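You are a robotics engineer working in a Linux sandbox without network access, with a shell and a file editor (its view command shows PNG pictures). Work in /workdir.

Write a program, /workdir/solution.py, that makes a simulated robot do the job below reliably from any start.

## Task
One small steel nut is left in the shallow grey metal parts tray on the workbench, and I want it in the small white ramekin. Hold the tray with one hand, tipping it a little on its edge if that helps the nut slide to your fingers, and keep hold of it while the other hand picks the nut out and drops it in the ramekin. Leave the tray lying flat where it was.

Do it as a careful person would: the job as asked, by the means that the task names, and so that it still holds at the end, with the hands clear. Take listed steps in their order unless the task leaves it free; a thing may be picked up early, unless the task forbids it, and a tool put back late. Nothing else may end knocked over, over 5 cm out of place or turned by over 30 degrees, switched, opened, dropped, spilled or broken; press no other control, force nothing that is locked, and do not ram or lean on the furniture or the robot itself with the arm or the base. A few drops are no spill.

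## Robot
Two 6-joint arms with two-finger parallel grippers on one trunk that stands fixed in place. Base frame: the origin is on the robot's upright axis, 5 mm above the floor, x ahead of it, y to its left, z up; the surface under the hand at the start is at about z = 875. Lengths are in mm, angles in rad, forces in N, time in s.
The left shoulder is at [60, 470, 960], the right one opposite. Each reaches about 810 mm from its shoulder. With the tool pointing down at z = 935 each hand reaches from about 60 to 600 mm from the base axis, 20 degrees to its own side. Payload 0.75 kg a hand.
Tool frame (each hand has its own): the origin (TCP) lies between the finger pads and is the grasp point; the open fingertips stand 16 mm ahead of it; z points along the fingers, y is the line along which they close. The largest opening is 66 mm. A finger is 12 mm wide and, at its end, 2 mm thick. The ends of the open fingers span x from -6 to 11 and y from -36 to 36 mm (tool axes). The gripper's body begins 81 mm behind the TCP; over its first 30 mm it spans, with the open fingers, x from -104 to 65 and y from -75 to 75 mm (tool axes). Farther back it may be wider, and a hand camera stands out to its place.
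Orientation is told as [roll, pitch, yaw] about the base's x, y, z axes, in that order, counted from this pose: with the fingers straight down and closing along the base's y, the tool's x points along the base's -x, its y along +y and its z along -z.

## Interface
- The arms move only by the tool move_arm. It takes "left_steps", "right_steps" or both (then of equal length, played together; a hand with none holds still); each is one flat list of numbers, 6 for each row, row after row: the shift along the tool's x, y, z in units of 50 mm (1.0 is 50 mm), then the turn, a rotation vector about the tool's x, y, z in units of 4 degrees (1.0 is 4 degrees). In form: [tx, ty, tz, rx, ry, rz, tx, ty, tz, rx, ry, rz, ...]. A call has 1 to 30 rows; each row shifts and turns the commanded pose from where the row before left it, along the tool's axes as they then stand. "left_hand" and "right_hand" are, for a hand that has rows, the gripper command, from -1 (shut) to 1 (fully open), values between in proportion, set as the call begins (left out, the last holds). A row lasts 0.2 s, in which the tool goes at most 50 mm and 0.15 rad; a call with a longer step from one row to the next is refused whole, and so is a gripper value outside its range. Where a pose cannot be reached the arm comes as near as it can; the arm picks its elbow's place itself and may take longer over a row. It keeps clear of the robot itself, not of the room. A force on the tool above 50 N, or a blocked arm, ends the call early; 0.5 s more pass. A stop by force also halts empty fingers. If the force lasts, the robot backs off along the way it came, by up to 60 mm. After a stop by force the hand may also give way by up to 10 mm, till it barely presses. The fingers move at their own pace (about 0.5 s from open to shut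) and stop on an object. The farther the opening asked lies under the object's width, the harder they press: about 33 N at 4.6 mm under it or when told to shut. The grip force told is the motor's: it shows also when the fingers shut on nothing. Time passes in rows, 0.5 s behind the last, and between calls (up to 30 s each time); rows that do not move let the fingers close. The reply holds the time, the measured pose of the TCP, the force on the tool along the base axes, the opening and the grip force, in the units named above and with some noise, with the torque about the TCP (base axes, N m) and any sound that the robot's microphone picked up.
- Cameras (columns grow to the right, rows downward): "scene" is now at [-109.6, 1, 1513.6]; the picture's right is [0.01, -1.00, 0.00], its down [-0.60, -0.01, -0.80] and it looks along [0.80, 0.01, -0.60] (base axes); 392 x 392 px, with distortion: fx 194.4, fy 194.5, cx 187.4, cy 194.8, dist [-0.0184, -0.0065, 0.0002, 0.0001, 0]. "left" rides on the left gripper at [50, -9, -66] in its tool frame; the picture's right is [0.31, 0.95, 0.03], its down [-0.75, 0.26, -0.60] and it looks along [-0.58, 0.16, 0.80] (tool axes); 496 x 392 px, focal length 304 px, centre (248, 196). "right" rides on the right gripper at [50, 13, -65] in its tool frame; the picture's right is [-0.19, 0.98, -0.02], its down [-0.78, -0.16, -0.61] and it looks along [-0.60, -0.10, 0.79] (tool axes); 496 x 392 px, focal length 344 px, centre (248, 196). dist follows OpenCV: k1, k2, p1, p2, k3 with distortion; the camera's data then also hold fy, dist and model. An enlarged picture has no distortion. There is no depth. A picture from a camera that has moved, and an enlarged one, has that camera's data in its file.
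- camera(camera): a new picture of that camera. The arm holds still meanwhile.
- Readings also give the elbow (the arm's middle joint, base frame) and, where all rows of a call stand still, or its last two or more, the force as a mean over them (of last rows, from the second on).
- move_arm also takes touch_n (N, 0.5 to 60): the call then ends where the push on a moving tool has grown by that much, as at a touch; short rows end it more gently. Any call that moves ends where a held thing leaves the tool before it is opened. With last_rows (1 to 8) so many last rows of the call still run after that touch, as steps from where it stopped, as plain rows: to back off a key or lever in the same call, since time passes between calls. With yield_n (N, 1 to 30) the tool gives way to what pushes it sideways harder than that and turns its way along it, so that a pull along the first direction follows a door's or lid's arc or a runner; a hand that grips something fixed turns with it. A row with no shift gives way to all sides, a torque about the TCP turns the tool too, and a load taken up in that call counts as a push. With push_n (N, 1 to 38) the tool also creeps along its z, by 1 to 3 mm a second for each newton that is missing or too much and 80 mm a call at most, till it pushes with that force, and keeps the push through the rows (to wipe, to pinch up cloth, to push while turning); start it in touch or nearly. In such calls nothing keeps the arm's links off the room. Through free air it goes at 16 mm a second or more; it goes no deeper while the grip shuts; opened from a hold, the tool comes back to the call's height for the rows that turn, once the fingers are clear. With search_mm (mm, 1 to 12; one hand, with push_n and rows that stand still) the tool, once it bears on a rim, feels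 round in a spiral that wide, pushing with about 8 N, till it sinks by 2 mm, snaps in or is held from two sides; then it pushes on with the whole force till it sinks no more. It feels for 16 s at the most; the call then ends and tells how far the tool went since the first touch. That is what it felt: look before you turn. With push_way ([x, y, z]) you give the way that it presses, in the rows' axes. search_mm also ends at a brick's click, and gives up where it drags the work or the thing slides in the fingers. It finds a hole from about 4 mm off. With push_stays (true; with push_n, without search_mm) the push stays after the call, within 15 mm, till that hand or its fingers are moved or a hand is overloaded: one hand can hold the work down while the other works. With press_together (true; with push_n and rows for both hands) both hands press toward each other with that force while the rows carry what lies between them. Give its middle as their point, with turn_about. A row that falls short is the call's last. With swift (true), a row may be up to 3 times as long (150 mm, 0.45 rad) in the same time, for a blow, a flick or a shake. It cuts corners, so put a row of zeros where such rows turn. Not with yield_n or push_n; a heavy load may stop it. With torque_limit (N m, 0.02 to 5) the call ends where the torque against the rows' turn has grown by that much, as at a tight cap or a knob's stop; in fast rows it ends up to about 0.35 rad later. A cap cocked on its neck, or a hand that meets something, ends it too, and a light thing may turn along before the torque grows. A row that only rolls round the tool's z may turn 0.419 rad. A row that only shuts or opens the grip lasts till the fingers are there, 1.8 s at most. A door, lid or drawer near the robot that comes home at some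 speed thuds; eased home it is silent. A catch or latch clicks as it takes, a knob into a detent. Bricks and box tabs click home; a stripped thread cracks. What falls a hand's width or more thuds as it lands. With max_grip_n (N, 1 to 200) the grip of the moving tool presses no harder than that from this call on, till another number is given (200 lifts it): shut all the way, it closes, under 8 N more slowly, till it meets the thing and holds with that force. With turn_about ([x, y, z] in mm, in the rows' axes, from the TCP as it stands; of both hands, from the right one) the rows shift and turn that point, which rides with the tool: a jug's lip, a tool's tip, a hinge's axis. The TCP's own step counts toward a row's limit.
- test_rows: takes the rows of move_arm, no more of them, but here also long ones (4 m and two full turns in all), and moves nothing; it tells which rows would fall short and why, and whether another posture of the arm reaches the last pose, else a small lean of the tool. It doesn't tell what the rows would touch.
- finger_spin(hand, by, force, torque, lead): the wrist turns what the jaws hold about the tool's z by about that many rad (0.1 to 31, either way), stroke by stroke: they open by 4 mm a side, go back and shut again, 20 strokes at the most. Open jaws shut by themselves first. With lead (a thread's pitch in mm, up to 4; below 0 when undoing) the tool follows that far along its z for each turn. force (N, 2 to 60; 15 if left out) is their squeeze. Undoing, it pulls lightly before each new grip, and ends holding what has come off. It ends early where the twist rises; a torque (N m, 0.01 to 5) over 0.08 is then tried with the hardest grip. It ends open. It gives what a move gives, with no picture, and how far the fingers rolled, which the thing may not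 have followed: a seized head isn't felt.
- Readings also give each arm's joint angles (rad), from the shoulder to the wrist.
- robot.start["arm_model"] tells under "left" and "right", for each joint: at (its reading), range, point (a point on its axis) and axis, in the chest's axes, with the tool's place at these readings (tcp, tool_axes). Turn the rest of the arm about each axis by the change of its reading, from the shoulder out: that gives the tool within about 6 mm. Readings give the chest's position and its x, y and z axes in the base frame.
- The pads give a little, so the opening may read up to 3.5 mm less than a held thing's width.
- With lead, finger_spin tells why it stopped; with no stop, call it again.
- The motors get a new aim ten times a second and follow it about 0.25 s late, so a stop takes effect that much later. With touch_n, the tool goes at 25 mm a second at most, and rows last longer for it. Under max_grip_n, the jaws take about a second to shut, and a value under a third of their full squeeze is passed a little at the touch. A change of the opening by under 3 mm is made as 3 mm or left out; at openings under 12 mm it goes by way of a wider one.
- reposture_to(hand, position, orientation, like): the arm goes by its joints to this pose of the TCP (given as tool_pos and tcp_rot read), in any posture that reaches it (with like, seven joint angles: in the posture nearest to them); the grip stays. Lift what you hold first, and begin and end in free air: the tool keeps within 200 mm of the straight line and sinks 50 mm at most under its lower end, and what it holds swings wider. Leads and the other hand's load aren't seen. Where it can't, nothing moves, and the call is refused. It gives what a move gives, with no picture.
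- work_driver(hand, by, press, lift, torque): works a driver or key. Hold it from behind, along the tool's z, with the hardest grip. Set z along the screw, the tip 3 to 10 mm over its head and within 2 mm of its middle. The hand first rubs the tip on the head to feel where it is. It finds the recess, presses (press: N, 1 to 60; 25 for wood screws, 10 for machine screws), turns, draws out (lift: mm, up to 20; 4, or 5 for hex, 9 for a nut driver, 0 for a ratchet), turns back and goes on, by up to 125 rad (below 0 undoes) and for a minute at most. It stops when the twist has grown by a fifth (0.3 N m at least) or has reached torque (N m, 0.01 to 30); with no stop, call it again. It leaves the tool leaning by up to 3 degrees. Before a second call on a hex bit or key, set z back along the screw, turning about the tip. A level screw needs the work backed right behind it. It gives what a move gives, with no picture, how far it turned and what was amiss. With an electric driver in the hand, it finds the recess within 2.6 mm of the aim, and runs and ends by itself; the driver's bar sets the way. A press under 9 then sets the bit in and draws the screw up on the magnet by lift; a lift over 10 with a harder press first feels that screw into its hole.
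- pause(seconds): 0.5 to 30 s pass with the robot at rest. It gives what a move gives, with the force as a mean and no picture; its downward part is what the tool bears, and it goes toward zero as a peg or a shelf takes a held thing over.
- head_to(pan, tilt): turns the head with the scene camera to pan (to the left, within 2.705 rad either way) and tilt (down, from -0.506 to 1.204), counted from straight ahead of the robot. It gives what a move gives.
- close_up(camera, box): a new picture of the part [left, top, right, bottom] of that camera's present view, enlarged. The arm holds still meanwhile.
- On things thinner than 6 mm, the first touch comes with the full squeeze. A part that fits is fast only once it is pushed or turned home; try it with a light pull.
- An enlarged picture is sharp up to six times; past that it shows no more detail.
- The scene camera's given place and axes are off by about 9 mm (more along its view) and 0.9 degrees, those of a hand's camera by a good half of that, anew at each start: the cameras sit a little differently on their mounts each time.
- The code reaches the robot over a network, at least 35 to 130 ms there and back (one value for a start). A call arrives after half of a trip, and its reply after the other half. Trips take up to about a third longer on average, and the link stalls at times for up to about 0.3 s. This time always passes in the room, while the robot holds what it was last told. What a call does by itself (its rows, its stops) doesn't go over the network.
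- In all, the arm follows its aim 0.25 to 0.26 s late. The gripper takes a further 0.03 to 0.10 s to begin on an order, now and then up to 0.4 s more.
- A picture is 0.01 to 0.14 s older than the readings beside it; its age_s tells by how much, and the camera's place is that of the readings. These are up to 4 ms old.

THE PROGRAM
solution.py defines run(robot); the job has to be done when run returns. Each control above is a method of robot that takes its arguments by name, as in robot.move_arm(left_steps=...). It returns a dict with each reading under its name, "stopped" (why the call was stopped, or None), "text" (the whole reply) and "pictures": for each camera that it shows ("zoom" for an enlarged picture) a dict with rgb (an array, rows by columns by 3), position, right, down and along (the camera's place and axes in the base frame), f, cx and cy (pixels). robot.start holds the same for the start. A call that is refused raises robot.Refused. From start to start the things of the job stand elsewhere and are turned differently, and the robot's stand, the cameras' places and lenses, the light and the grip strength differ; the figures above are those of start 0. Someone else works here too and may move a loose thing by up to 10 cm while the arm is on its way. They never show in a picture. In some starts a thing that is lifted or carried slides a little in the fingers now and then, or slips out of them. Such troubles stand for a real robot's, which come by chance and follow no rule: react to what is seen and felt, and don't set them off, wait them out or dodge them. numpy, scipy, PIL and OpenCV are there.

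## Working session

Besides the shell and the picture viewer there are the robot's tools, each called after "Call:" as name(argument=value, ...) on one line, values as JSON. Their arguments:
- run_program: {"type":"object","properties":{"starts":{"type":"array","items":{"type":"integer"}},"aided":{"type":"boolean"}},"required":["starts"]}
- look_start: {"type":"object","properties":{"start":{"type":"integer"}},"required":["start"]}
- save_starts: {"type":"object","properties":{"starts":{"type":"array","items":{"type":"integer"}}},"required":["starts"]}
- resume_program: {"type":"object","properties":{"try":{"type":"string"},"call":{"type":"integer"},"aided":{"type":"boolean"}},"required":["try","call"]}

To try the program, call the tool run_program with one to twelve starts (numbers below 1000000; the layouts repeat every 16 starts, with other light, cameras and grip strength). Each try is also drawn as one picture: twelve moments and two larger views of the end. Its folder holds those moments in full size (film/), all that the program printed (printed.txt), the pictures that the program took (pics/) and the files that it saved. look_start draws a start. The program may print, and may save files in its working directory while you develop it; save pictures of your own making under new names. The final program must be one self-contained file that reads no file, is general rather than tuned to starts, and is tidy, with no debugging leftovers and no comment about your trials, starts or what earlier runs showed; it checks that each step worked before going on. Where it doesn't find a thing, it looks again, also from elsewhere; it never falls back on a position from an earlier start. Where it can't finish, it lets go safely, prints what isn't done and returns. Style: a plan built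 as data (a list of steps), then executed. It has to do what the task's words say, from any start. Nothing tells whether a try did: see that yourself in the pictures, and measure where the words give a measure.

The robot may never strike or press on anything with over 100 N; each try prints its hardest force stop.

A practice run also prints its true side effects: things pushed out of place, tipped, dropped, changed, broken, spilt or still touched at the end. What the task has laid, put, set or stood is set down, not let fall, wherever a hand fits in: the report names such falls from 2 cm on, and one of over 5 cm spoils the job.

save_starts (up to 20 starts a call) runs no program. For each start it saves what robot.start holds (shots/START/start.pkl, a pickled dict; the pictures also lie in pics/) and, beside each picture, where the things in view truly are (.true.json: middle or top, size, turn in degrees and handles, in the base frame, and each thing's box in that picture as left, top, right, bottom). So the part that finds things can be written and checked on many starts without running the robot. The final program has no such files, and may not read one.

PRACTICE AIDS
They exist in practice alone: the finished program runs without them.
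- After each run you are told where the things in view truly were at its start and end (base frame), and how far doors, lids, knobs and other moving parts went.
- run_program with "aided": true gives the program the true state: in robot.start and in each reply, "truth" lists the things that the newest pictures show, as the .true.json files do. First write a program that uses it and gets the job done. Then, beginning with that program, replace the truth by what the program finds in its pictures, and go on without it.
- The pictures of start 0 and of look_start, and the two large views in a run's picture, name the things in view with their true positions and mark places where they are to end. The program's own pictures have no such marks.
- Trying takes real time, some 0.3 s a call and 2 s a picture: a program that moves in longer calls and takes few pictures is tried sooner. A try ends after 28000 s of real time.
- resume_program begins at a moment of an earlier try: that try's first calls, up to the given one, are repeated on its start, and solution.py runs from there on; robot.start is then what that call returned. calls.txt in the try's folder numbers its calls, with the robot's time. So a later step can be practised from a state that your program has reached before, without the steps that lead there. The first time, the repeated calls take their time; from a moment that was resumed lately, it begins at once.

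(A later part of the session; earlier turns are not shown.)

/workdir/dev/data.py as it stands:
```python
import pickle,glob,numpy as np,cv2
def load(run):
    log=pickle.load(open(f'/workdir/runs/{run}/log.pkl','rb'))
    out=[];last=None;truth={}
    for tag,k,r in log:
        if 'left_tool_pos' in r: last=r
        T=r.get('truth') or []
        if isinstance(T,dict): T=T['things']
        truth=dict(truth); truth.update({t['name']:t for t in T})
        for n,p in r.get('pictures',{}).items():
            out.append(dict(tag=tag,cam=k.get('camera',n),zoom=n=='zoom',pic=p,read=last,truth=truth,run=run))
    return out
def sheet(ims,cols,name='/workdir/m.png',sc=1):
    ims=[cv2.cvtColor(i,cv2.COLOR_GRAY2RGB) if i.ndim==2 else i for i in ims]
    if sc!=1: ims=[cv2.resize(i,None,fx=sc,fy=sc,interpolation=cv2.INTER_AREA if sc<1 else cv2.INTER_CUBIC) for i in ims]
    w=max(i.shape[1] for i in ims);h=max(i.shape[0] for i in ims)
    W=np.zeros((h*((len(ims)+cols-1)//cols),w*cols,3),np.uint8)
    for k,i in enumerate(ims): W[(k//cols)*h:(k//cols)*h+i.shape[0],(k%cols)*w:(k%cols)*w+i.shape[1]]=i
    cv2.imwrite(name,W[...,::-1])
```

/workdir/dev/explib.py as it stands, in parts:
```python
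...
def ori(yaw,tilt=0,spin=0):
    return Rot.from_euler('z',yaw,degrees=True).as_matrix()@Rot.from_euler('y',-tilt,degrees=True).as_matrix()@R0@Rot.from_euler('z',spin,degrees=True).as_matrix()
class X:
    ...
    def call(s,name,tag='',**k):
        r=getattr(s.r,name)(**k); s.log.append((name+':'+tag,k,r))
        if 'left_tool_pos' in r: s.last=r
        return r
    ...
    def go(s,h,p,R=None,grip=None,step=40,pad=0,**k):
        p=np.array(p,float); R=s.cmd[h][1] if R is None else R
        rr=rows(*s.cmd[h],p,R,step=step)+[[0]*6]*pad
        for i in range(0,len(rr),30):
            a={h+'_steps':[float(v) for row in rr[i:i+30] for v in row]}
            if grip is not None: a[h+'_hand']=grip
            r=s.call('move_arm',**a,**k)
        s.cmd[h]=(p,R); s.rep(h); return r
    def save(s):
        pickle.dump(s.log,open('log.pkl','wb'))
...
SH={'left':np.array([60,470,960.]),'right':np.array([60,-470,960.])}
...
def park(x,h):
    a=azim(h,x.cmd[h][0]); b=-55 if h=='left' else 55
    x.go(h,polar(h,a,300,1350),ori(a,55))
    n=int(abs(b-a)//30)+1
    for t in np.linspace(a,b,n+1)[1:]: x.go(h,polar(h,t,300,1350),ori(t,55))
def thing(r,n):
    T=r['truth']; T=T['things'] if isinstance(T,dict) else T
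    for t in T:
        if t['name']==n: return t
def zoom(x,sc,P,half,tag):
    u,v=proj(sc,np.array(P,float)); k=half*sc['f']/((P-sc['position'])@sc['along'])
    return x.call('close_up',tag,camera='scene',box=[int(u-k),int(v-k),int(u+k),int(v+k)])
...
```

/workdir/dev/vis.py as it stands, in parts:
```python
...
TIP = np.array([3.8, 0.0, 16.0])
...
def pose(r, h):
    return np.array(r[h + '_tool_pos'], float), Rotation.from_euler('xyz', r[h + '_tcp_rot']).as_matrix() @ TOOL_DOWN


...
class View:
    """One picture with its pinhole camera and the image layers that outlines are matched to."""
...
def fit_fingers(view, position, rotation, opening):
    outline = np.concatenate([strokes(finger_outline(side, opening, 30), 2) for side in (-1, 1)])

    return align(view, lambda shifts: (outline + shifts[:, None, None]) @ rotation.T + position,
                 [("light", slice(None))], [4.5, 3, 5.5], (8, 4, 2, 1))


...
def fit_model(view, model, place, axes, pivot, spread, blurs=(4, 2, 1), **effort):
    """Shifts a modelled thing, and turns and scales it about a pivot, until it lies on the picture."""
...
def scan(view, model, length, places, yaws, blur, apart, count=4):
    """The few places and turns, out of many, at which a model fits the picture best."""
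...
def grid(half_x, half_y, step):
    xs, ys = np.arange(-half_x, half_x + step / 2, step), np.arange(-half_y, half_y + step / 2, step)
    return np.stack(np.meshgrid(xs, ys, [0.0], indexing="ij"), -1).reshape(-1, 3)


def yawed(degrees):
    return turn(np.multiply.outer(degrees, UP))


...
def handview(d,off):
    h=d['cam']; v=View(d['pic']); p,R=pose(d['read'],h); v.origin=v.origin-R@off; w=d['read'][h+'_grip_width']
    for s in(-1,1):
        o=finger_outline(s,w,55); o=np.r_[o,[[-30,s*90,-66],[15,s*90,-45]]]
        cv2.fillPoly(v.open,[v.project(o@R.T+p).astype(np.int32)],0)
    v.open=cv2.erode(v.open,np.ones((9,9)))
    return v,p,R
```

```bash
cd /workdir && cat > dev/exp5.py <<'EOF'
import sys
def run(robot):
    x=X(robot); x.rep=lambda *a,**k:None
    np.set_printoptions(suppress=True,precision=1,linewidth=200)
    L=open('log.txt','w')
    def P(*a): print(*a,file=L,flush=True)
    def st(h,tag):
        p,R=pose(x.last,h);c,C=x.cmd[h];r=x.last
        P(tag,h,'p',p,'lag',(p-c),np.degrees(Rot.from_matrix(R@C.T).as_rotvec()),'F',r[h+'_force'],'w',r[h+'_grip_width'],r[h+'_grip_force'],r['stopped'] or '')
    def tru(tag):
        r=x.call('camera',tag,camera='scene')
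        t=thing(r,'bolt tray');n=thing(r,'steel nut')
        P('   TRUE',tag,{k:v for k,v in (t or {}).items() if k not in('name','box','size')},n and n['centre'])
    try:
        off={h:fit_fingers(View(robot.start['pictures'][h]),*pose(robot.start,h),66)[0] for h in('left','right')}
        park(x,'right'); park(x,'left')
        r=x.call('head_to',pan=0.0,tilt=0.8)
        r=x.call('camera','scene',camera='scene'); sc=r['pictures']['scene']
        tray=thing(r,'bolt tray'); ram=thing(r,'ramekin')
        c=np.array(tray['centre'])-[0,0,15]; rc=np.array(ram['centre'])-[0,0,21]
        zoom(x,sc,np.array([480,0,880.]),480,'wide')
        ty=tray['yaw']+90; T=yawed(ty)
        def hv(h,tag):
            r=x.call('camera',tag,camera=h)
            return handview(dict(cam=h,pic=r['pictures'][h],read=x.last),off[h])
        def to(h,p,R,tag,**k):
            q,Q=pose(x.last,h); a,A=x.cmd[h]
            x.go(h,a+p-q,R@Q.T@A,**k); st(h,tag); q,Q=pose(x.last,h); P('      err tool',R.T@(q-p),'base',q-p,np.degrees(Rot.from_matrix(Q@R.T).as_rotvec()))
        h='right'; pl,fr=c,T
        def gp(back):
            R=fr@ori(90,22); return pl+fr@[-69,-45,14]-R@TIP-R[:,2]*back,R
        x.go(h,*gp(120),grip=0.4); st(h,'hover')
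        for back in(60,30,0):
            v,p,R=hv(h,'wall'); a,b,_,s=fit_model(v,tray_model,pl,fr,p,[14,14,10,3,3,3.5,0])
            P('   fit',a-pl,np.degrees(Rot.from_matrix(b@fr.T).as_rotvec()),round(s,2)); pl,fr=a,b
            to(h,*gp(back),f'back{back}',step=12)
        v,p,R=hv(h,'wall'); a,b,_,s=fit_model(v,tray_model,pl,fr,p,[5,5,5,2,2,2,0])
        P('   fit',a-pl,np.degrees(Rot.from_matrix(b@fr.T).as_rotvec()),round(s,2))
        tru('before')
        x.go(h,*x.cmd[h],grip=-1,pad=3); st(h,'shut'); tru('shut'); hv(h,'shut')
        p0,R0_=pose(x.last,h); a0=x.cmd[h]
        n=c+T@[0,30,4]
        d=SH['left']-n; d[2]=0; D=np.linalg.norm(d); sl=d/D*max(D-655,40)
        if D>760: sl=np.array([-185,40,0])
        P('slide',sl)
        x.go(h,a0[0]+sl,step=10); st(h,'slid'); tru('slid'); hv(h,'slid')
        sl=pose(x.last,h)[0]-p0; sl[2]=0
        h='left'; pl,fr=c+sl,T; nut=pl+fr@[0,30,4]
        def npose(back):
            R=fr@ori(-60,25); return nut-R@[6.5,0,16]+[0,0,1]-R[:,2]*back,R
        x.go(h,*npose(110),grip=0.15); st(h,'hover')
        for back in(50,20,-4,None):
            v,p,R=hv(h,'nut'); a,b,_,s=fit_model(v,tray_model,pl,fr,p,[14,14,10,3,3,3.5,0] if back==50 else [5,5,5,2,2,2,0])
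            P('   fit',a-pl,np.degrees(Rot.from_matrix(b@fr.T).as_rotvec()),round(s,2)); pl,fr=a,b
            N=scan(v,nut_model,4,grid(62,92,1.5)@fr.T+pl+4*fr[:,2],fr@yawed([0,20,40]),2,15)
            m=max([fit_model(v,nut_model,a[0],a[1],a[0],[1.5,1.5,0,0,0,15,.06],(2,1),crowd=20,rounds=1) for a in N],key=lambda a:a[3])
            nut=m[0]; P('   nut',nut,'in tool',R.T@(nut-p),'yaw',round(np.degrees(np.arctan2(*(fr.T@m[1])[1::-1,0]))%60),round(m[2],2),round(m[3],2),'corner height',(p+R@[8.7,0,16]-pl)@fr[:,2])
            if back is not None: to(h,*npose(back),f'back{back}',step=10)
        tru('down')
        x.go(h,*x.cmd[h],grip=-1,pad=3); st(h,'shut'); tru('shut'); hv(h,'shut')
        x.go(h,x.cmd[h][0]+[0,0,95],step=15); st(h,'lift'); tru('lift'); hv(h,'lift')
        R=ori(-50,20); x.go(h,rc+[0,0,25]-R[:,2]*80,R,step=20); st(h,'ram'); 
        E=fr@T.T
        pl=rc
        for back in (30,0):
            v,p,R=hv(h,'ram'); pl,_,_,s=fit_model(v,ramekin_model,pl,E,pl,[10,10,10,0,0,0,0],(8,4,2,1)); P('   ram',pl-rc,s)
            R=E@ori(-50,20); to(h,pl+E@[0,0,42]+R[:,2]*(22-back)-R@TIP,R,'ram',step=10)
        hv(h,'in'); tru('in')
        x.go(h,*x.cmd[h],grip=-0.3,pad=2); st(h,'open'); tru('open'); hv(h,'open')
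        x.go(h,x.cmd[h][0]-R[:,2]*60+[0,0,50],step=15); st(h,'out'); hv(h,'out'); tru('out')
        park(x,'left')
        h='right'; x.go(h,a0[0],step=10); st(h,'back'); tru('back')
        x.go(h,*x.cmd[h],grip=0,pad=2); st(h,'open'); tru('open')
        x.go(h,x.cmd[h][0]+[0,0,100],step=15); tru('end')
    finally: x.save()
EOF
cat dev/vis.py dev/explib.py dev/exp5.py > solution.py
```

```text
(no output)
```

Call:
run_program(starts=[5,4], aided=true)

```text
start 5: the program ran to its end; ended at 54 s after 58 calls; force stops 0; side effects: none; picture: runs/005_start5/film.png
truly, at the start (base frame, mm): bolt tray middle [489.0, 9.0, 891.0], turned -90.0 degrees; steel nut middle [489.0, 39.0, 883.0], turned -90.0 degrees; ramekin middle [418.0, 208.0, 897.0], turned -168.0 degrees; empty ginger beer can middle [340.0, 343.0, 934.0], turned -124.0 degrees; tin of beeswax middle [330.0, -112.0, 886.0], turned -52.0 degrees; boot brush middle [342.0, -242.0, 896.0], turned -59.0 degrees; empty lemonade can middle [261.0, 451.0, 934.0], turned -132.0 degrees; can crusher ram middle [496.0, 510.0, 1054.0], slid to -0.0 (shut 0.0, open 122.0); can crusher lever middle [542.0, 475.0, 1239.0], turned to -0.0 degrees (shut 0.0, open 115.0); empty tonic can middle [356.0, 558.0, 934.0], turned -65.0 degrees; rubber boot middle [366.0, -479.0, 1062.0], turned -63.0 degrees
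truly, at the end (base frame, mm): bolt tray middle [503.0, 14.0, 891.0], turned -90.0 degrees; steel nut middle [423.0, 206.0, 884.0], turned -86.0 degrees; ramekin middle [418.0, 208.0, 897.0], turned -168.0 degrees; tin of beeswax middle [330.0, -112.0, 886.0], turned -52.0 degrees; boot brush middle [342.0, -242.0, 896.0], turned -59.0 degrees; screwdriver middle [680.0, -115.0, 889.0], turned -90.0 degrees; screwdriver middle [667.0, -190.0, 890.0], turned -91.0 degrees; ten millimetre spanner middle [652.0, -306.0, 879.0], turned -76.0 degrees; eight millimetre spanner middle [726.0, -247.0, 879.0], turned -91.0 degrees; empty ginger beer can middle [340.0, 343.0, 934.0], turned -124.0 degrees; can crusher lever middle [542.0, 475.0, 1239.0], turned to -0.0 degrees (shut 0.0, open 115.0); rubber boot middle [366.0, -479.0, 1062.0], turned -63.0 degrees; twelve millimetre spanner middle [666.0, -382.0, 878.0], turned -91.0 degrees
truly, parts that move: can crusher ram slides from 0 (shut) to 122 (open) mm: -0 at the start, -0 to -0 on the way, -0 at the end; can crusher lever turns from 0 (shut) to 115 (open) degrees: -0 at the start, -0 to -0 on the way, -0 at the end

start 4: the program ran to its end; ended at 62 s after 58 calls; force stops 1, the hardest at 50 N; side effects: ramekin was pushed out of place; picture: runs/005_start4/film.png
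truly, at the start (base frame, mm): bolt tray middle [613.0, -165.0, 890.0], turned -96.0 degrees; steel nut middle [616.0, -135.0, 882.0], turned -96.0 degrees; ramekin middle [517.0, 50.0, 896.0], turned 38.0 degrees; tin of beeswax middle [445.0, -300.0, 885.0], turned -41.0 degrees; empty ginger beer can middle [521.0, 198.0, 932.0], turned -92.0 degrees; boot brush middle [426.0, -405.0, 895.0], turned -100.0 degrees; empty lemonade can middle [491.0, 323.0, 932.0], turned -63.0 degrees; rubber boot middle [411.0, -609.0, 1061.0], turned -115.0 degrees
truly, at the end (base frame, mm): bolt tray middle [608.0, -136.0, 890.0], turned -95.0 degrees; steel nut middle [543.0, 82.0, 878.0], turned -81.0 degrees; ramekin middle [583.0, 155.0, 896.0], turned 39.0 degrees; tin of beeswax middle [445.0, -300.0, 885.0], turned -41.0 degrees; boot brush middle [426.0, -405.0, 895.0], turned -100.0 degrees; screwdriver middle [779.0, -319.0, 887.0], turned -73.0 degrees; screwdriver middle [754.0, -388.0, 887.0], turned -92.0 degrees; eight millimetre spanner middle [779.0, -441.0, 877.0], turned -95.0 degrees; empty ginger beer can middle [521.0, 198.0, 932.0], turned -92.0 degrees; rubber boot middle [411.0, -609.0, 1061.0], turned -115.0 degrees; ten millimetre spanner middle [794.0, -496.0, 877.0], turned -96.0 degrees
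truly, parts that move: can crusher ram slides from 0 (shut) to 122 (open) mm: -0 at the start, -0 to -0 on the way, -0 at the end; can crusher lever turns from 0 (shut) to 115 (open) degrees: -0 at the start, -0 to -0 on the way, -0 at the end
```

```bash
cd /workdir && cat runs/005_start5/log.txt; echo ======; cat runs/005_start4/log.txt
```

```text
hover right p [ 417.7  -83.7 1018.1] lag [-2.3 -0.3  0.6] [ 0.7  0.1 -0.5] F [-15.0, -13.3, -7.8] w 45.9 0.1 
   fit [  4.   -7.5 -11.8] [-3.5 -2.2  0.8] 0.5
back60 right p [425.1 -64.9 958.3] lag [ 1.2 -1.1  7.3] [ 1.1  0.1 -0.2] F [4.1, 3.3, 6.3] w 45.9 0.1 
      err tool [-1.3 -3.8 -6.5] base [ 3.5 -0.8  6.7] [0.3 0.  0.2]
   fit [-2.2  4.3  2.2] [ 0.1 -0.   0.3] 0.49
back30 right p [419.5 -49.8 926.7] lag [ 0.1 -0.1  8.8] [ 0.7 -0.3  0.1] F [3.7, 4.0, 6.4] w 45.9 0.1 
      err tool [-1.4  1.  -1.1] base [-1.1  0.9  1.5] [-0.4 -0.4  0.3]
   fit [ 0.6 12.4 -9.3] [4.6 0.9 1.5] 0.4
back0 right p [424.  -30.4 891.8] lag [ 0.2  2.4 16. ] [ 1.  -0.7  0.2] F [-2.7, -2.9, 9.5] w 45.9 0.1 
      err tool [-5.2 -0.4 -5.6] base [0.1 2.6 7.2] [ 0.3 -0.5  0.1]
   fit [-0.   3.1  2.3] [-0.  -0.1 -0. ] 0.34
   TRUE before {'centre': [491.0, 13.0, 891.0], 'yaw': -91.0, 'tilt': 0, 'foot_top_z': [876.0, 906.0]} [491.0, 43.0, 883.0]
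shut right p [424.3 -28.8 891.6] lag [ 0.5  4.  15.8] [ 1.7 -0.6 -0.1] F [7.5, 7.7, 13.5] w 2.2 33.4 
   TRUE shut {'centre': [495.0, 14.0, 891.0], 'yaw': -91.0, 'tilt': 0, 'foot_top_z': [876.0, 906.0]} [491.0, 44.0, 883.0]
slide [-28.2  28.3   0. ]
slid right p [401.7  -5.7 891.7] lag [ 6.1 -1.2 15.9] [ 1.8 -0.8 -0.5] F [3.0, -1.5, 10.3] w 2.2 33.1 
   TRUE slid {'centre': [473.0, 37.0, 891.0], 'yaw': -92.0, 'tilt': 0, 'foot_top_z': [876.0, 906.0]} [469.0, 67.0, 883.0]
hover left p [ 439.8  102.8 1002.5] lag [-2.9 -0.3  4.6] [-0.1  0.2  0.1] F [-13.1, 9.5, -4.9] w 38.1 0.0 
   fit [ 5.9  7.1 -1.5] [ 1.1 -1.1 -3.6] 0.53
   nut [469.1  67.6 878.9] in tool [ 11.2   8.3 131. ] yaw 59 1.0 0.59 corner height 109.22810173131585
back50 left p [459.5  87.5 940.6] lag [-1.5  1.1  2.5] [ 0.1  0.1 -0.2] F [-8.1, 7.3, 1.5] w 38.1 0.1 
      err tool [1.4 1.8 1.7] base [ 1.4  1.4 -2.1] [ 0.2 -0.1 -0.2]
   fit [-3.1  0.2  4.5] [ 0.4  3.6 -0.1] 0.5
   nut [464.6  71.3 884. ] in tool [ 8.1 -4.2 58.4] yaw 59 0.96 0.67 corner height 41.71105788560333
back20 left p [462.8  79.  920.1] lag [-0.8  1.3  1.9] [-0.2 -0.2 -0.2] F [-14.5, 10.8, -1.8] w 38.1 0.1 
      err tool [0.1 0.8 0.6] base [ 0.7  0.3 -0.6] [-0.2 -0.3 -0. ]
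   fit [ 1.3  0.6 -1.4] [-0.2 -1.1 -0.2] 0.43
   nut [465.5  69.8 882.3] in tool [ 6.1 -0.7 38.5] yaw 59 0.96 0.68 corner height 23.293786982455906
back-4 left p [467.1  70.5 899.6] lag [0.1 3.  4.6] [-0.2  0.4  0.1] F [-12.0, 11.3, 2.5] w 37.8 0.0 
      err tool [-0.   1.5 -2.9] base [0.9 1.7 2.7] [0.  0.6 0.3]
   fit [3.3 0.5 0.7] [-2.2  1.8 -4.6] 0.26
   nut [464.5  70.  882.4] in tool [ 7.4 -2.2 15.6] yaw 3 0.95 0.65 corner height 3.165220497029089
   TRUE down {'centre': [472.0, 38.0, 891.0], 'yaw': -92.0, 'tilt': 0, 'foot_top_z': [876.0, 906.0]} [468.0, 67.0, 883.0]
shut left p [468.1  70.9 898.9] lag [1.1 3.4 3.9] [0.1 0.1 0.1] F [-7.3, 8.6, 2.5] w 15.5 32.9 
   TRUE shut {'centre': [472.0, 38.0, 891.0], 'yaw': -92.0, 'tilt': 0, 'foot_top_z': [876.0, 906.0]} [470.0, 68.0, 883.0]
lift left p [468.5  68.2 969.4] lag [  1.5   0.7 -20.6] [1.4 1.6 0.1] F [-0.5, 0.4, -8.5] w 15.5 32.6 
   TRUE lift {'centre': [472.0, 38.0, 891.0], 'yaw': -92.0, 'tilt': 0, 'foot_top_z': [876.0, 906.0]} [469.0, 66.0, 954.0]
ram left p [400.4 226.8 967.5] lag [-0.  -2.2 -8.7] [ 0.2  1.2 -0.3] F [11.6, -8.0, 0.7] w 15.5 33.1 
   ram [-3.3  1.4  2.3] 0.47938138246536255
ram left p [412.8 216.4 953.2] lag [-3.2 -0.   0.4] [-0.   0.   0.1] F [-11.7, 4.9, -2.2] w 15.5 32.7 
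      err tool [ 0.4 -2.1 -9.6] base [-3.2  2.1  9. ] [-0.4 -1.1  0.4]
   ram [-2.5  1.6  1.2] 0.42077934741973877
ram left p [421.2 207.6 916.6] lag [-2.4  2.3  2.2] [-0.1  0.1  0. ] F [-9.7, 7.3, 0.3] w 15.5 33.1 
      err tool [ 0.9  1.7 -2.4] base [0.7 2.3 1.9] [-0.1  0.1 -0.1]
   TRUE in {'centre': [472.0, 38.0, 891.0], 'yaw': -92.0, 'tilt': 0, 'foot_top_z': [876.0, 906.0]} [422.0, 205.0, 901.0]
open left p [420.5 206.7 916.1] lag [-3.1  1.4  1.7] [-0.   0.1 -0.1] F [-8.6, 6.0, 1.1] w 22.6 0.1 
   TRUE open {'centre': [471.0, 38.0, 891.0], 'yaw': -92.0, 'tilt': 0, 'foot_top_z': [876.0, 906.0]} [423.0, 206.0, 884.0]
out left p [ 415.6  222.6 1008.7] lag [ -0.5  -1.  -12.3] [ 0.7  1.3 -0.3] F [-0.5, -0.5, -8.6] w 22.6 0.1 
   TRUE out {'centre': [471.0, 38.0, 891.0], 'yaw': -92.0, 'tilt': 0, 'foot_top_z': [876.0, 906.0]} [423.0, 206.0, 884.0]
back right p [421.2 -24.4 891.8] lag [-2.6  8.4 16. ] [ 2.  -0.7 -0.1] F [4.5, 9.4, 9.3] w 2.2 32.7 
   TRUE back {'centre': [492.0, 19.0, 891.0], 'yaw': -91.0, 'tilt': 0, 'foot_top_z': [876.0, 906.0]} [423.0, 206.0, 884.0]
open right p [422.  -25.8 891.4] lag [-1.8  7.  15.6] [ 2.  -0.8  0.3] F [6.3, 7.8, 10.3] w 33.2 0.0 
   TRUE open {'centre': [506.0, 19.0, 891.0], 'yaw': -90.0, 'tilt': 0, 'foot_top_z': [876.0, 906.0]} [423.0, 206.0, 884.0]
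   TRUE end {'centre': [503.0, 14.0, 891.0], 'yaw': -90.0, 'tilt': 0, 'foot_top_z': [876.0, 906.0]} [423.0, 206.0, 884.0]
======
hover right p [ 532.4 -249.  1016.9] lag [-2.3  0.7  0.4] [ 0.6  0.3 -0.1] F [-20.9, -5.2, -7.9] w 46.0 0.0 
   fit [ 2.8 -7.  -8. ] [-1.8 -0.2 -2.2] 0.56
back60 right p [ 540.3 -228.5  960.2] lag [0.6 0.9 6.1] [ 0.7 -0.2  0.4] F [4.6, 0.1, 6.4] w 46.0 0.0 
      err tool [-2.5 -2.9 -5.1] base [3.  0.2 5.7] [ 0.1 -0.5  0.5]
   fit [0.3 5.2 0. ] [ 0.5 -1.3  0.3] 0.51
back30 right p [ 539.4 -214.7  923.8] lag [1.8 0.3 5.7] [ 0.3 -0.2 -0. ] F [4.4, 0.8, 6.4] w 46.0 0.0 
      err tool [ 0.5 -1.3  0.2] base [ 1.2 -0.5 -0.3] [-0.4  0.1 -0.4]
   fit [-1.3  1.   1.6] [-0.2  0.7  0.4] 0.42
back0 right p [ 539.3 -202.6  899.5] lag [1.3 0.8 6.4] [ 0.2 -0.5 -0.2] F [4.2, 2.0, 6.3] w 46.0 0.1 
      err tool [-0.6  0.6 -0.5] base [-0.5  0.4  0.7] [-0.1 -0.3 -0.2]
   fit [-1.   0.3  0.5] [ 0.   0.2 -0.1] 0.39
   TRUE before {'centre': [613.0, -165.0, 890.0], 'yaw': -96.0, 'tilt': 0, 'foot_top_z': [875.0, 905.0]} [616.0, -135.0, 882.0]
shut right p [ 538.6 -201.7  898.1] lag [0.6 1.7 5. ] [ 0.3 -0.4 -0.3] F [-6.6, -3.0, 2.0] w 2.7 25.2 
   TRUE shut {'centre': [613.0, -165.0, 890.0], 'yaw': -96.0, 'tilt': 0, 'foot_top_z': [875.0, 905.0]} [616.0, -135.0, 882.0]
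slide [-185   40    0]
slid right p [ 359.2 -161.5  897.9] lag [6.2 1.9 4.8] [ 1.  -0.5 -0.3] F [13.3, 7.5, 9.8] w 2.7 25.6 
   TRUE slid {'centre': [434.0, -125.0, 890.0], 'yaw': -97.0, 'tilt': 0, 'foot_top_z': [875.0, 905.0]} [438.0, -95.0, 882.0]
hover left p [ 418.7  -48.6 1004. ] lag [1.2 3.1 7.1] [-0.3  0.   0.2] F [-19.1, 26.0, -10.4] w 37.8 0.1 
   fit [ 0.2 -1.9  2.2] [-0.9 -1.  -3. ] 0.53
   nut [438.2 -98.5 880.8] in tool [  4.2  -2.4 134.3] yaw 60 1.07 0.5 corner height 110.14193867317503
back50 left p [429.4 -78.1 941.9] lag [1.3 2.  5.1] [0.2 0.1 0.3] F [-9.0, 12.0, 0.1] w 37.8 0.0 
      err tool [-0.1 -0.3  2.3] base [ 0.1 -1.1 -2. ] [0.5 0.1 0.1]
   fit [-1.2  1.2  1.3] [ 0.6  0.9 -0. ] 0.53
   nut [436.8 -95.8 882.3] in tool [ 8.6 -0.1 62. ] yaw 0 1.05 0.49 corner height 45.50259986230815
back20 left p [432.8 -89.6 917.1] lag [ 0.7 -0.7  3.5] [ 0.1 -0.1 -0.1] F [-13.8, 19.2, -1.8] w 37.8 0.1 
      err tool [-1.4 -1.5  2.4] base [-0.6 -2.7 -1.6] [-0.  -0.2 -0.4]
   fit [ 0.5 -1.4 -1. ] [-0.3 -0.9  0.2] 0.38
   nut [437.3 -97.1 881.3] in tool [ 7.7  1.5 36. ] yaw 60 1.07 0.64 corner height 21.810513964276467
back-4 left p [438.  -96.  900.1] lag [1.3 1.  7.7] [-0.5 -0.  -0.2] F [-7.8, 10.7, 4.8] w 37.8 0.1 
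      err tool [-0.6  1.2 -4.4] base [0.6 1.7 4.2] [-0.6  0.  -0.1]
   fit [ 1.1 -2.4 -1.3] [-0.2 -1.   0. ] 0.3
   nut [438.7 -99.6 880. ] in tool [ 5.7 -0.7 19.6] yaw 1 1.08 0.66 corner height 6.043926145082265
   TRUE down {'centre': [434.0, -125.0, 890.0], 'yaw': -97.0, 'tilt': 0, 'foot_top_z': [875.0, 905.0]} [437.0, -95.0, 882.0]
shut left p [439.7 -95.9 900.2] lag [3.  1.1 7.8] [-0.4 -0.4 -0.2] F [-3.4, 7.1, 3.9] w 17.2 25.8 
   TRUE shut {'centre': [433.0, -125.0, 890.0], 'yaw': -97.0, 'tilt': 0, 'foot_top_z': [875.0, 905.0]} [440.0, -94.0, 882.0]
lift left p [439.7 -95.9 900.2] lag [  3.    1.1 -87.2] [-0.4 -0.4 -0.2] F [-4.4, 7.6, 4.2] w 17.2 26.3 
   TRUE lift {'centre': [433.0, -125.0, 890.0], 'yaw': -97.0, 'tilt': 0, 'foot_top_z': [875.0, 905.0]} [440.0, -94.0, 882.0]
ram left p [421.2 -25.9 906.3] lag [-78.2 -96.9 -68.9] [ -5.4  -1.1 -11.5] F [-13.3, 17.3, -2.5] w 17.2 26.8 stopped in row 9 (left hand): the force on the tool passed its limit at 50 N (the readings are from after the stop); the commanded pose is now the measured one
   ram [ 0.5 -0.8  0.8] 0.03086119145154953
ram left p [523.5  33.1 936.6] lag [ -67.3 -117.6  -73.7] [ -5.4  -1.2 -12. ] F [-26.6, 22.7, -6.6] w 17.2 25.9 
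      err tool [-19.7  -3.9  13.1] base [ 10.9 -20.8  -4.9] [-0.4 -0.2 -0.3]
   ram [12.6 38.7  9.5] 0.2657235562801361
ram left p [543.6  80.2 895.5] lag [ -55.5 -122.2 -100.5] [ -4.3   0.7 -11.7] F [26.8, -21.6, 0.7] w 17.2 25.8 
      err tool [-0.   6.2 29. ] base [ 11.8  -4.6 -26.8] [1.3 1.7 0.2]
   TRUE in {'centre': [425.0, -101.0, 891.0], 'yaw': -95.0, 'tilt': 1, 'foot_top_z': [875.0, 907.0]} [543.0, 82.0, 879.0]
open left p [543.7  80.9 894.9] lag [ -55.4 -121.5 -101.1] [ -4.4   0.6 -11.8] F [27.2, -21.6, 0.8] w 23.0 0.1 
   TRUE open {'centre': [425.0, -101.0, 891.0], 'yaw': -95.0, 'tilt': 1, 'foot_top_z': [875.0, 907.0]} [543.0, 82.0, 878.0]
out left p [533.4 110.4 994.5] lag [ -51.4 -109.2 -107.2] [ -4.3   1.  -11.6] F [-1.7, 0.4, -9.3] w 23.0 0.1 
   TRUE out {'centre': [425.0, -101.0, 891.0], 'yaw': -95.0, 'tilt': 1, 'foot_top_z': [875.0, 907.0]} [543.0, 82.0, 878.0]
back right p [ 533.3 -184.7  900.7] lag [-4.7 18.7  7.6] [ 1.9 -0.4  0.9] F [-21.1, -9.0, -3.7] w 2.7 25.7 
   TRUE back {'centre': [608.0, -136.0, 893.0], 'yaw': -95.0, 'tilt': 1, 'foot_top_z': [877.0, 908.0]} [543.0, 82.0, 878.0]
open right p [ 533.8 -184.2  900.8] lag [-4.2 19.2  7.7] [ 2.1 -0.5  1.1] F [6.0, 4.0, 3.8] w 32.8 0.0 
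   TRUE open {'centre': [608.0, -136.0, 890.0], 'yaw': -95.0, 'tilt': 0, 'foot_top_z': [875.0, 905.0]} [543.0, 82.0, 878.0]
   TRUE end {'centre': [608.0, -136.0, 890.0], 'yaw': -95.0, 'tilt': 0, 'foot_top_z': [875.0, 905.0]} [543.0, 82.0, 878.0]
```

View /workdir/runs/005_start4/film.png

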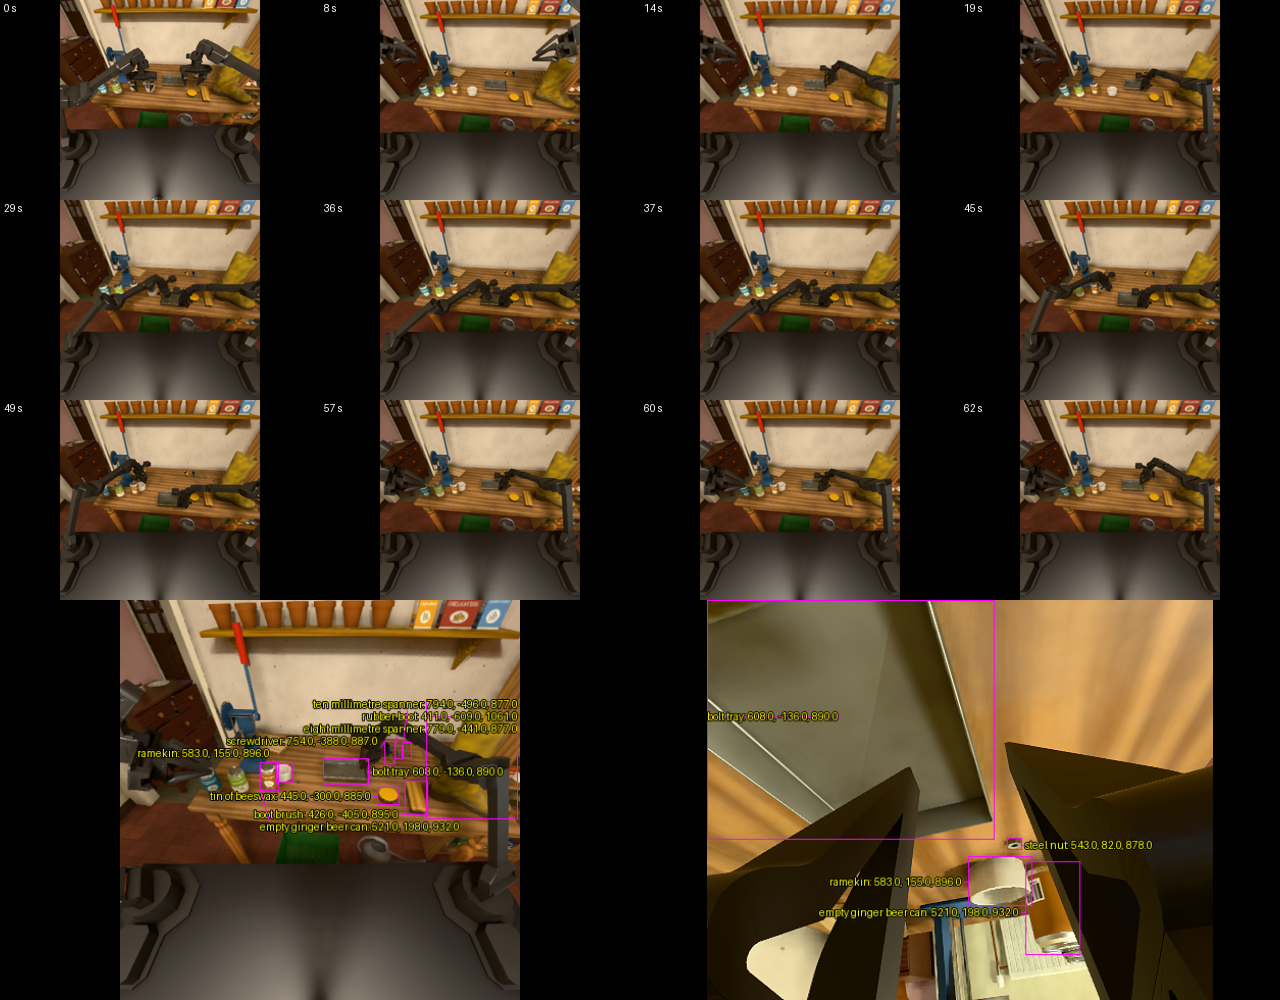

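```bash
cd /workdir && python -c "
import pickle
log=pickle.load(open('runs/005_start4/log.pkl','rb'))
for i,(t,k,r) in enumerate(log):
    if t.startswith('move') and 33<i<44: print(i,t,{a:(b if not isinstance(b,list) else [round(v,2) for v in b[:6]]+[len(b)//6]) for a,b in k.items()},'\n   ',r['text'][:700],'\n')
"; cd dev; python -c "
from data import *
D=load('005_start5'); D2=load('005_start4')
sheet([d['pic']['rgb'] for d in D[3:] if d['cam']!='scene'][:16],4,sc=0.8)
"
```

```text
35 move_arm: {'left_steps': [-0.12, 0.0, -0.24, 0.0, 0.0, 0.0, 7]} 
    t: 36.5
left_tool_pos: [439.7, -95.9, 900.2]
left_tcp_rot: [0.014, -0.464, -1.21]
left_force: [-4.4, 7.6, 4.2]
left_moment: [-0.22, -0.21, 0.01]
left_grip_width: 17.2
left_grip_force: 26.3
left_joint angles: [0.949, 1.157, 0.0, 0.237, 0.106, 1.295, -0.264]
left_elbow: [233.9, 227.0, 1026.0]
left hand out of reach, approached as far as the arm can: row 1 (row 1: the arm is stretched; short by 14.0 mm and 0.0 rad)
right_tool_pos: [358.2, -161.5, 897.9]
right_tcp_rot: [-0.024, -0.373, 1.441]
right_force: [12.5, 5.9, 9.8]
right_moment: [-0.04, 0.33, 0.07]
right_grip_width: 2.7
right_grip_force: 25.3
right_joint angles: [0.695, 0.192, 0.0, 1.939, 0.347, 0.745, -0.967]
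right_elbow: [149.2, -396.1, 

38 move_arm: {'left_steps': [0.28, 0.26, -0.1, -0.19, 0.17, -0.49, 9]} 
    t: 39.0
left_tool_pos: [421.2, -25.9, 906.3]
left_tcp_rot: [-0.04, -0.437, -1.059]
left_force: [-13.3, 17.3, -2.5]
left_moment: [0.01, -0.01, 0.02]
left_grip_width: 17.2
left_grip_force: 26.8
left_joint angles: [0.908, 0.696, 0.0, 1.094, 0.127, 0.929, -0.215]
left_elbow: [205.9, 281.9, 1151.8]
right_tool_pos: [349.6, -148.6, 899.0]
right_tcp_rot: [-0.035, -0.395, 1.49]
right_force: [3.7, 3.8, 1.9]
right_moment: [-0.17, 0.38, 0.22]
right_grip_width: 2.7
right_grip_force: 26.0
right_joint angles: [0.726, 0.192, 0.0, 1.939, 0.368, 0.728, -1.0]
right_elbow: [146.9, -393.0, 1243.1]
left joints allow a turn about the tool's z of: [2.793, -3.142]
chest position: [0.1, -0.2, 960.1]
chest axes: [[1.0 

40 move_arm: {'left_steps': [-0.02, 0.19, -0.05, -0.12, 0.05, -0.14, 13]} 
    t: 42.5
left_tool_pos: [523.5, 33.1, 936.6]
left_tcp_rot: [0.016, -0.388, -0.934]
left_force: [-26.6, 22.7, -6.6]
left_moment: [-0.33, -0.25, -0.01]
left_grip_width: 17.2
left_grip_force: 25.9
left_joint angles: [0.738, 0.836, 0.0, 0.721, 0.061, 1.203, -0.204]
left_elbow: [254.0, 294.0, 1117.0]
right_tool_pos: [350.3, -149.6, 899.3]
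right_tcp_rot: [-0.032, -0.393, 1.478]
right_force: [-0.8, 1.0, -2.1]
right_moment: [0.22, -0.11, -0.04]
right_grip_width: 2.7
right_grip_force: 26.5
right_joint angles: [0.724, 0.192, 0.0, 1.939, 0.365, 0.731, -0.986]
right_elbow: [146.9, -393.0, 1243.1]
left joints allow a turn about the tool's z of: [2.793, -3.142]
chest position: [-0.0, -0.2, 960.1]
chest axe 

42 move_arm: {'left_steps': [0.11, 0.14, 0.03, -0.01, 0.02, -0.01, 6]} 
    t: 44.7
left_tool_pos: [543.6, 80.2, 895.5]
left_tcp_rot: [0.007, -0.344, -0.922]
left_force: [26.8, -21.6, 0.7]
left_moment: [0.38, 0.32, -0.04]
left_grip_width: 17.2
left_grip_force: 25.8
left_joint angles: [0.651, 0.81, 0.0, 0.895, 0.094, 1.105, -0.298]
left_elbow: [265.2, 313.0, 1124.0]
right_tool_pos: [350.4, -149.7, 899.3]
right_tcp_rot: [-0.032, -0.393, 1.478]
right_force: [-0.7, 0.9, -1.2]
right_moment: [0.15, -0.09, -0.04]
right_grip_width: 2.7
right_grip_force: 26.3
right_joint angles: [0.724, 0.192, 0.0, 1.939, 0.365, 0.731, -0.986]
right_elbow: [146.9, -393.0, 1243.1]
left joints allow a turn about the tool's z of: [2.618, -3.316]
chest position: [-0.0, -0.2, 960.1]
chest axes: [ 
```

View /workdir/m.png

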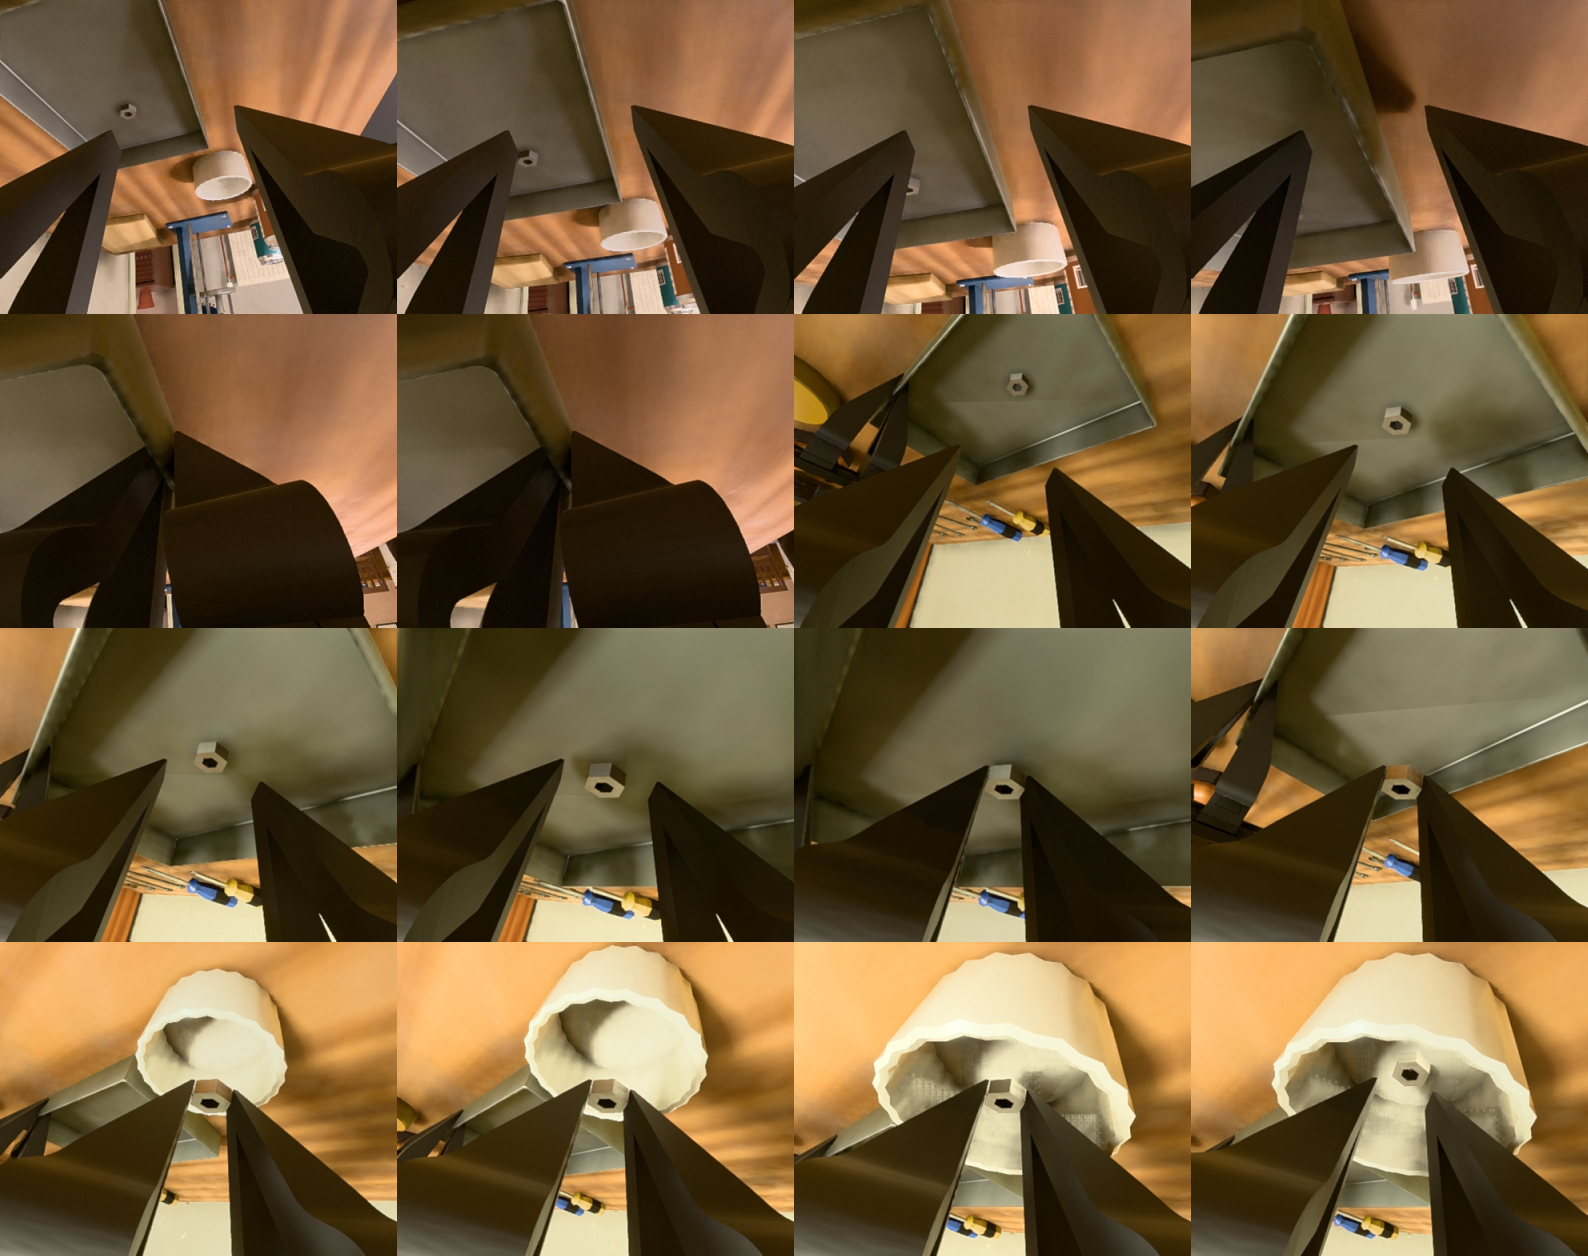

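```bash
cd /workdir && cat > dev/exp6.py <<'EOF'
def run(robot):
    x=X(robot); x.rep=lambda *a,**k:None
    try:
        park(x,'right'); park(x,'left')
        r=x.call('head_to',pan=0.0,tilt=0.8)
        r=x.call('camera','scene',camera='scene'); sc=r['pictures']['scene']
        zoom(x,sc,np.array([480,0,880.]),480,'wide')
    finally: x.save()
EOF
cat dev/explib.py dev/exp6.py > solution.py
```

```text
(no output)
```

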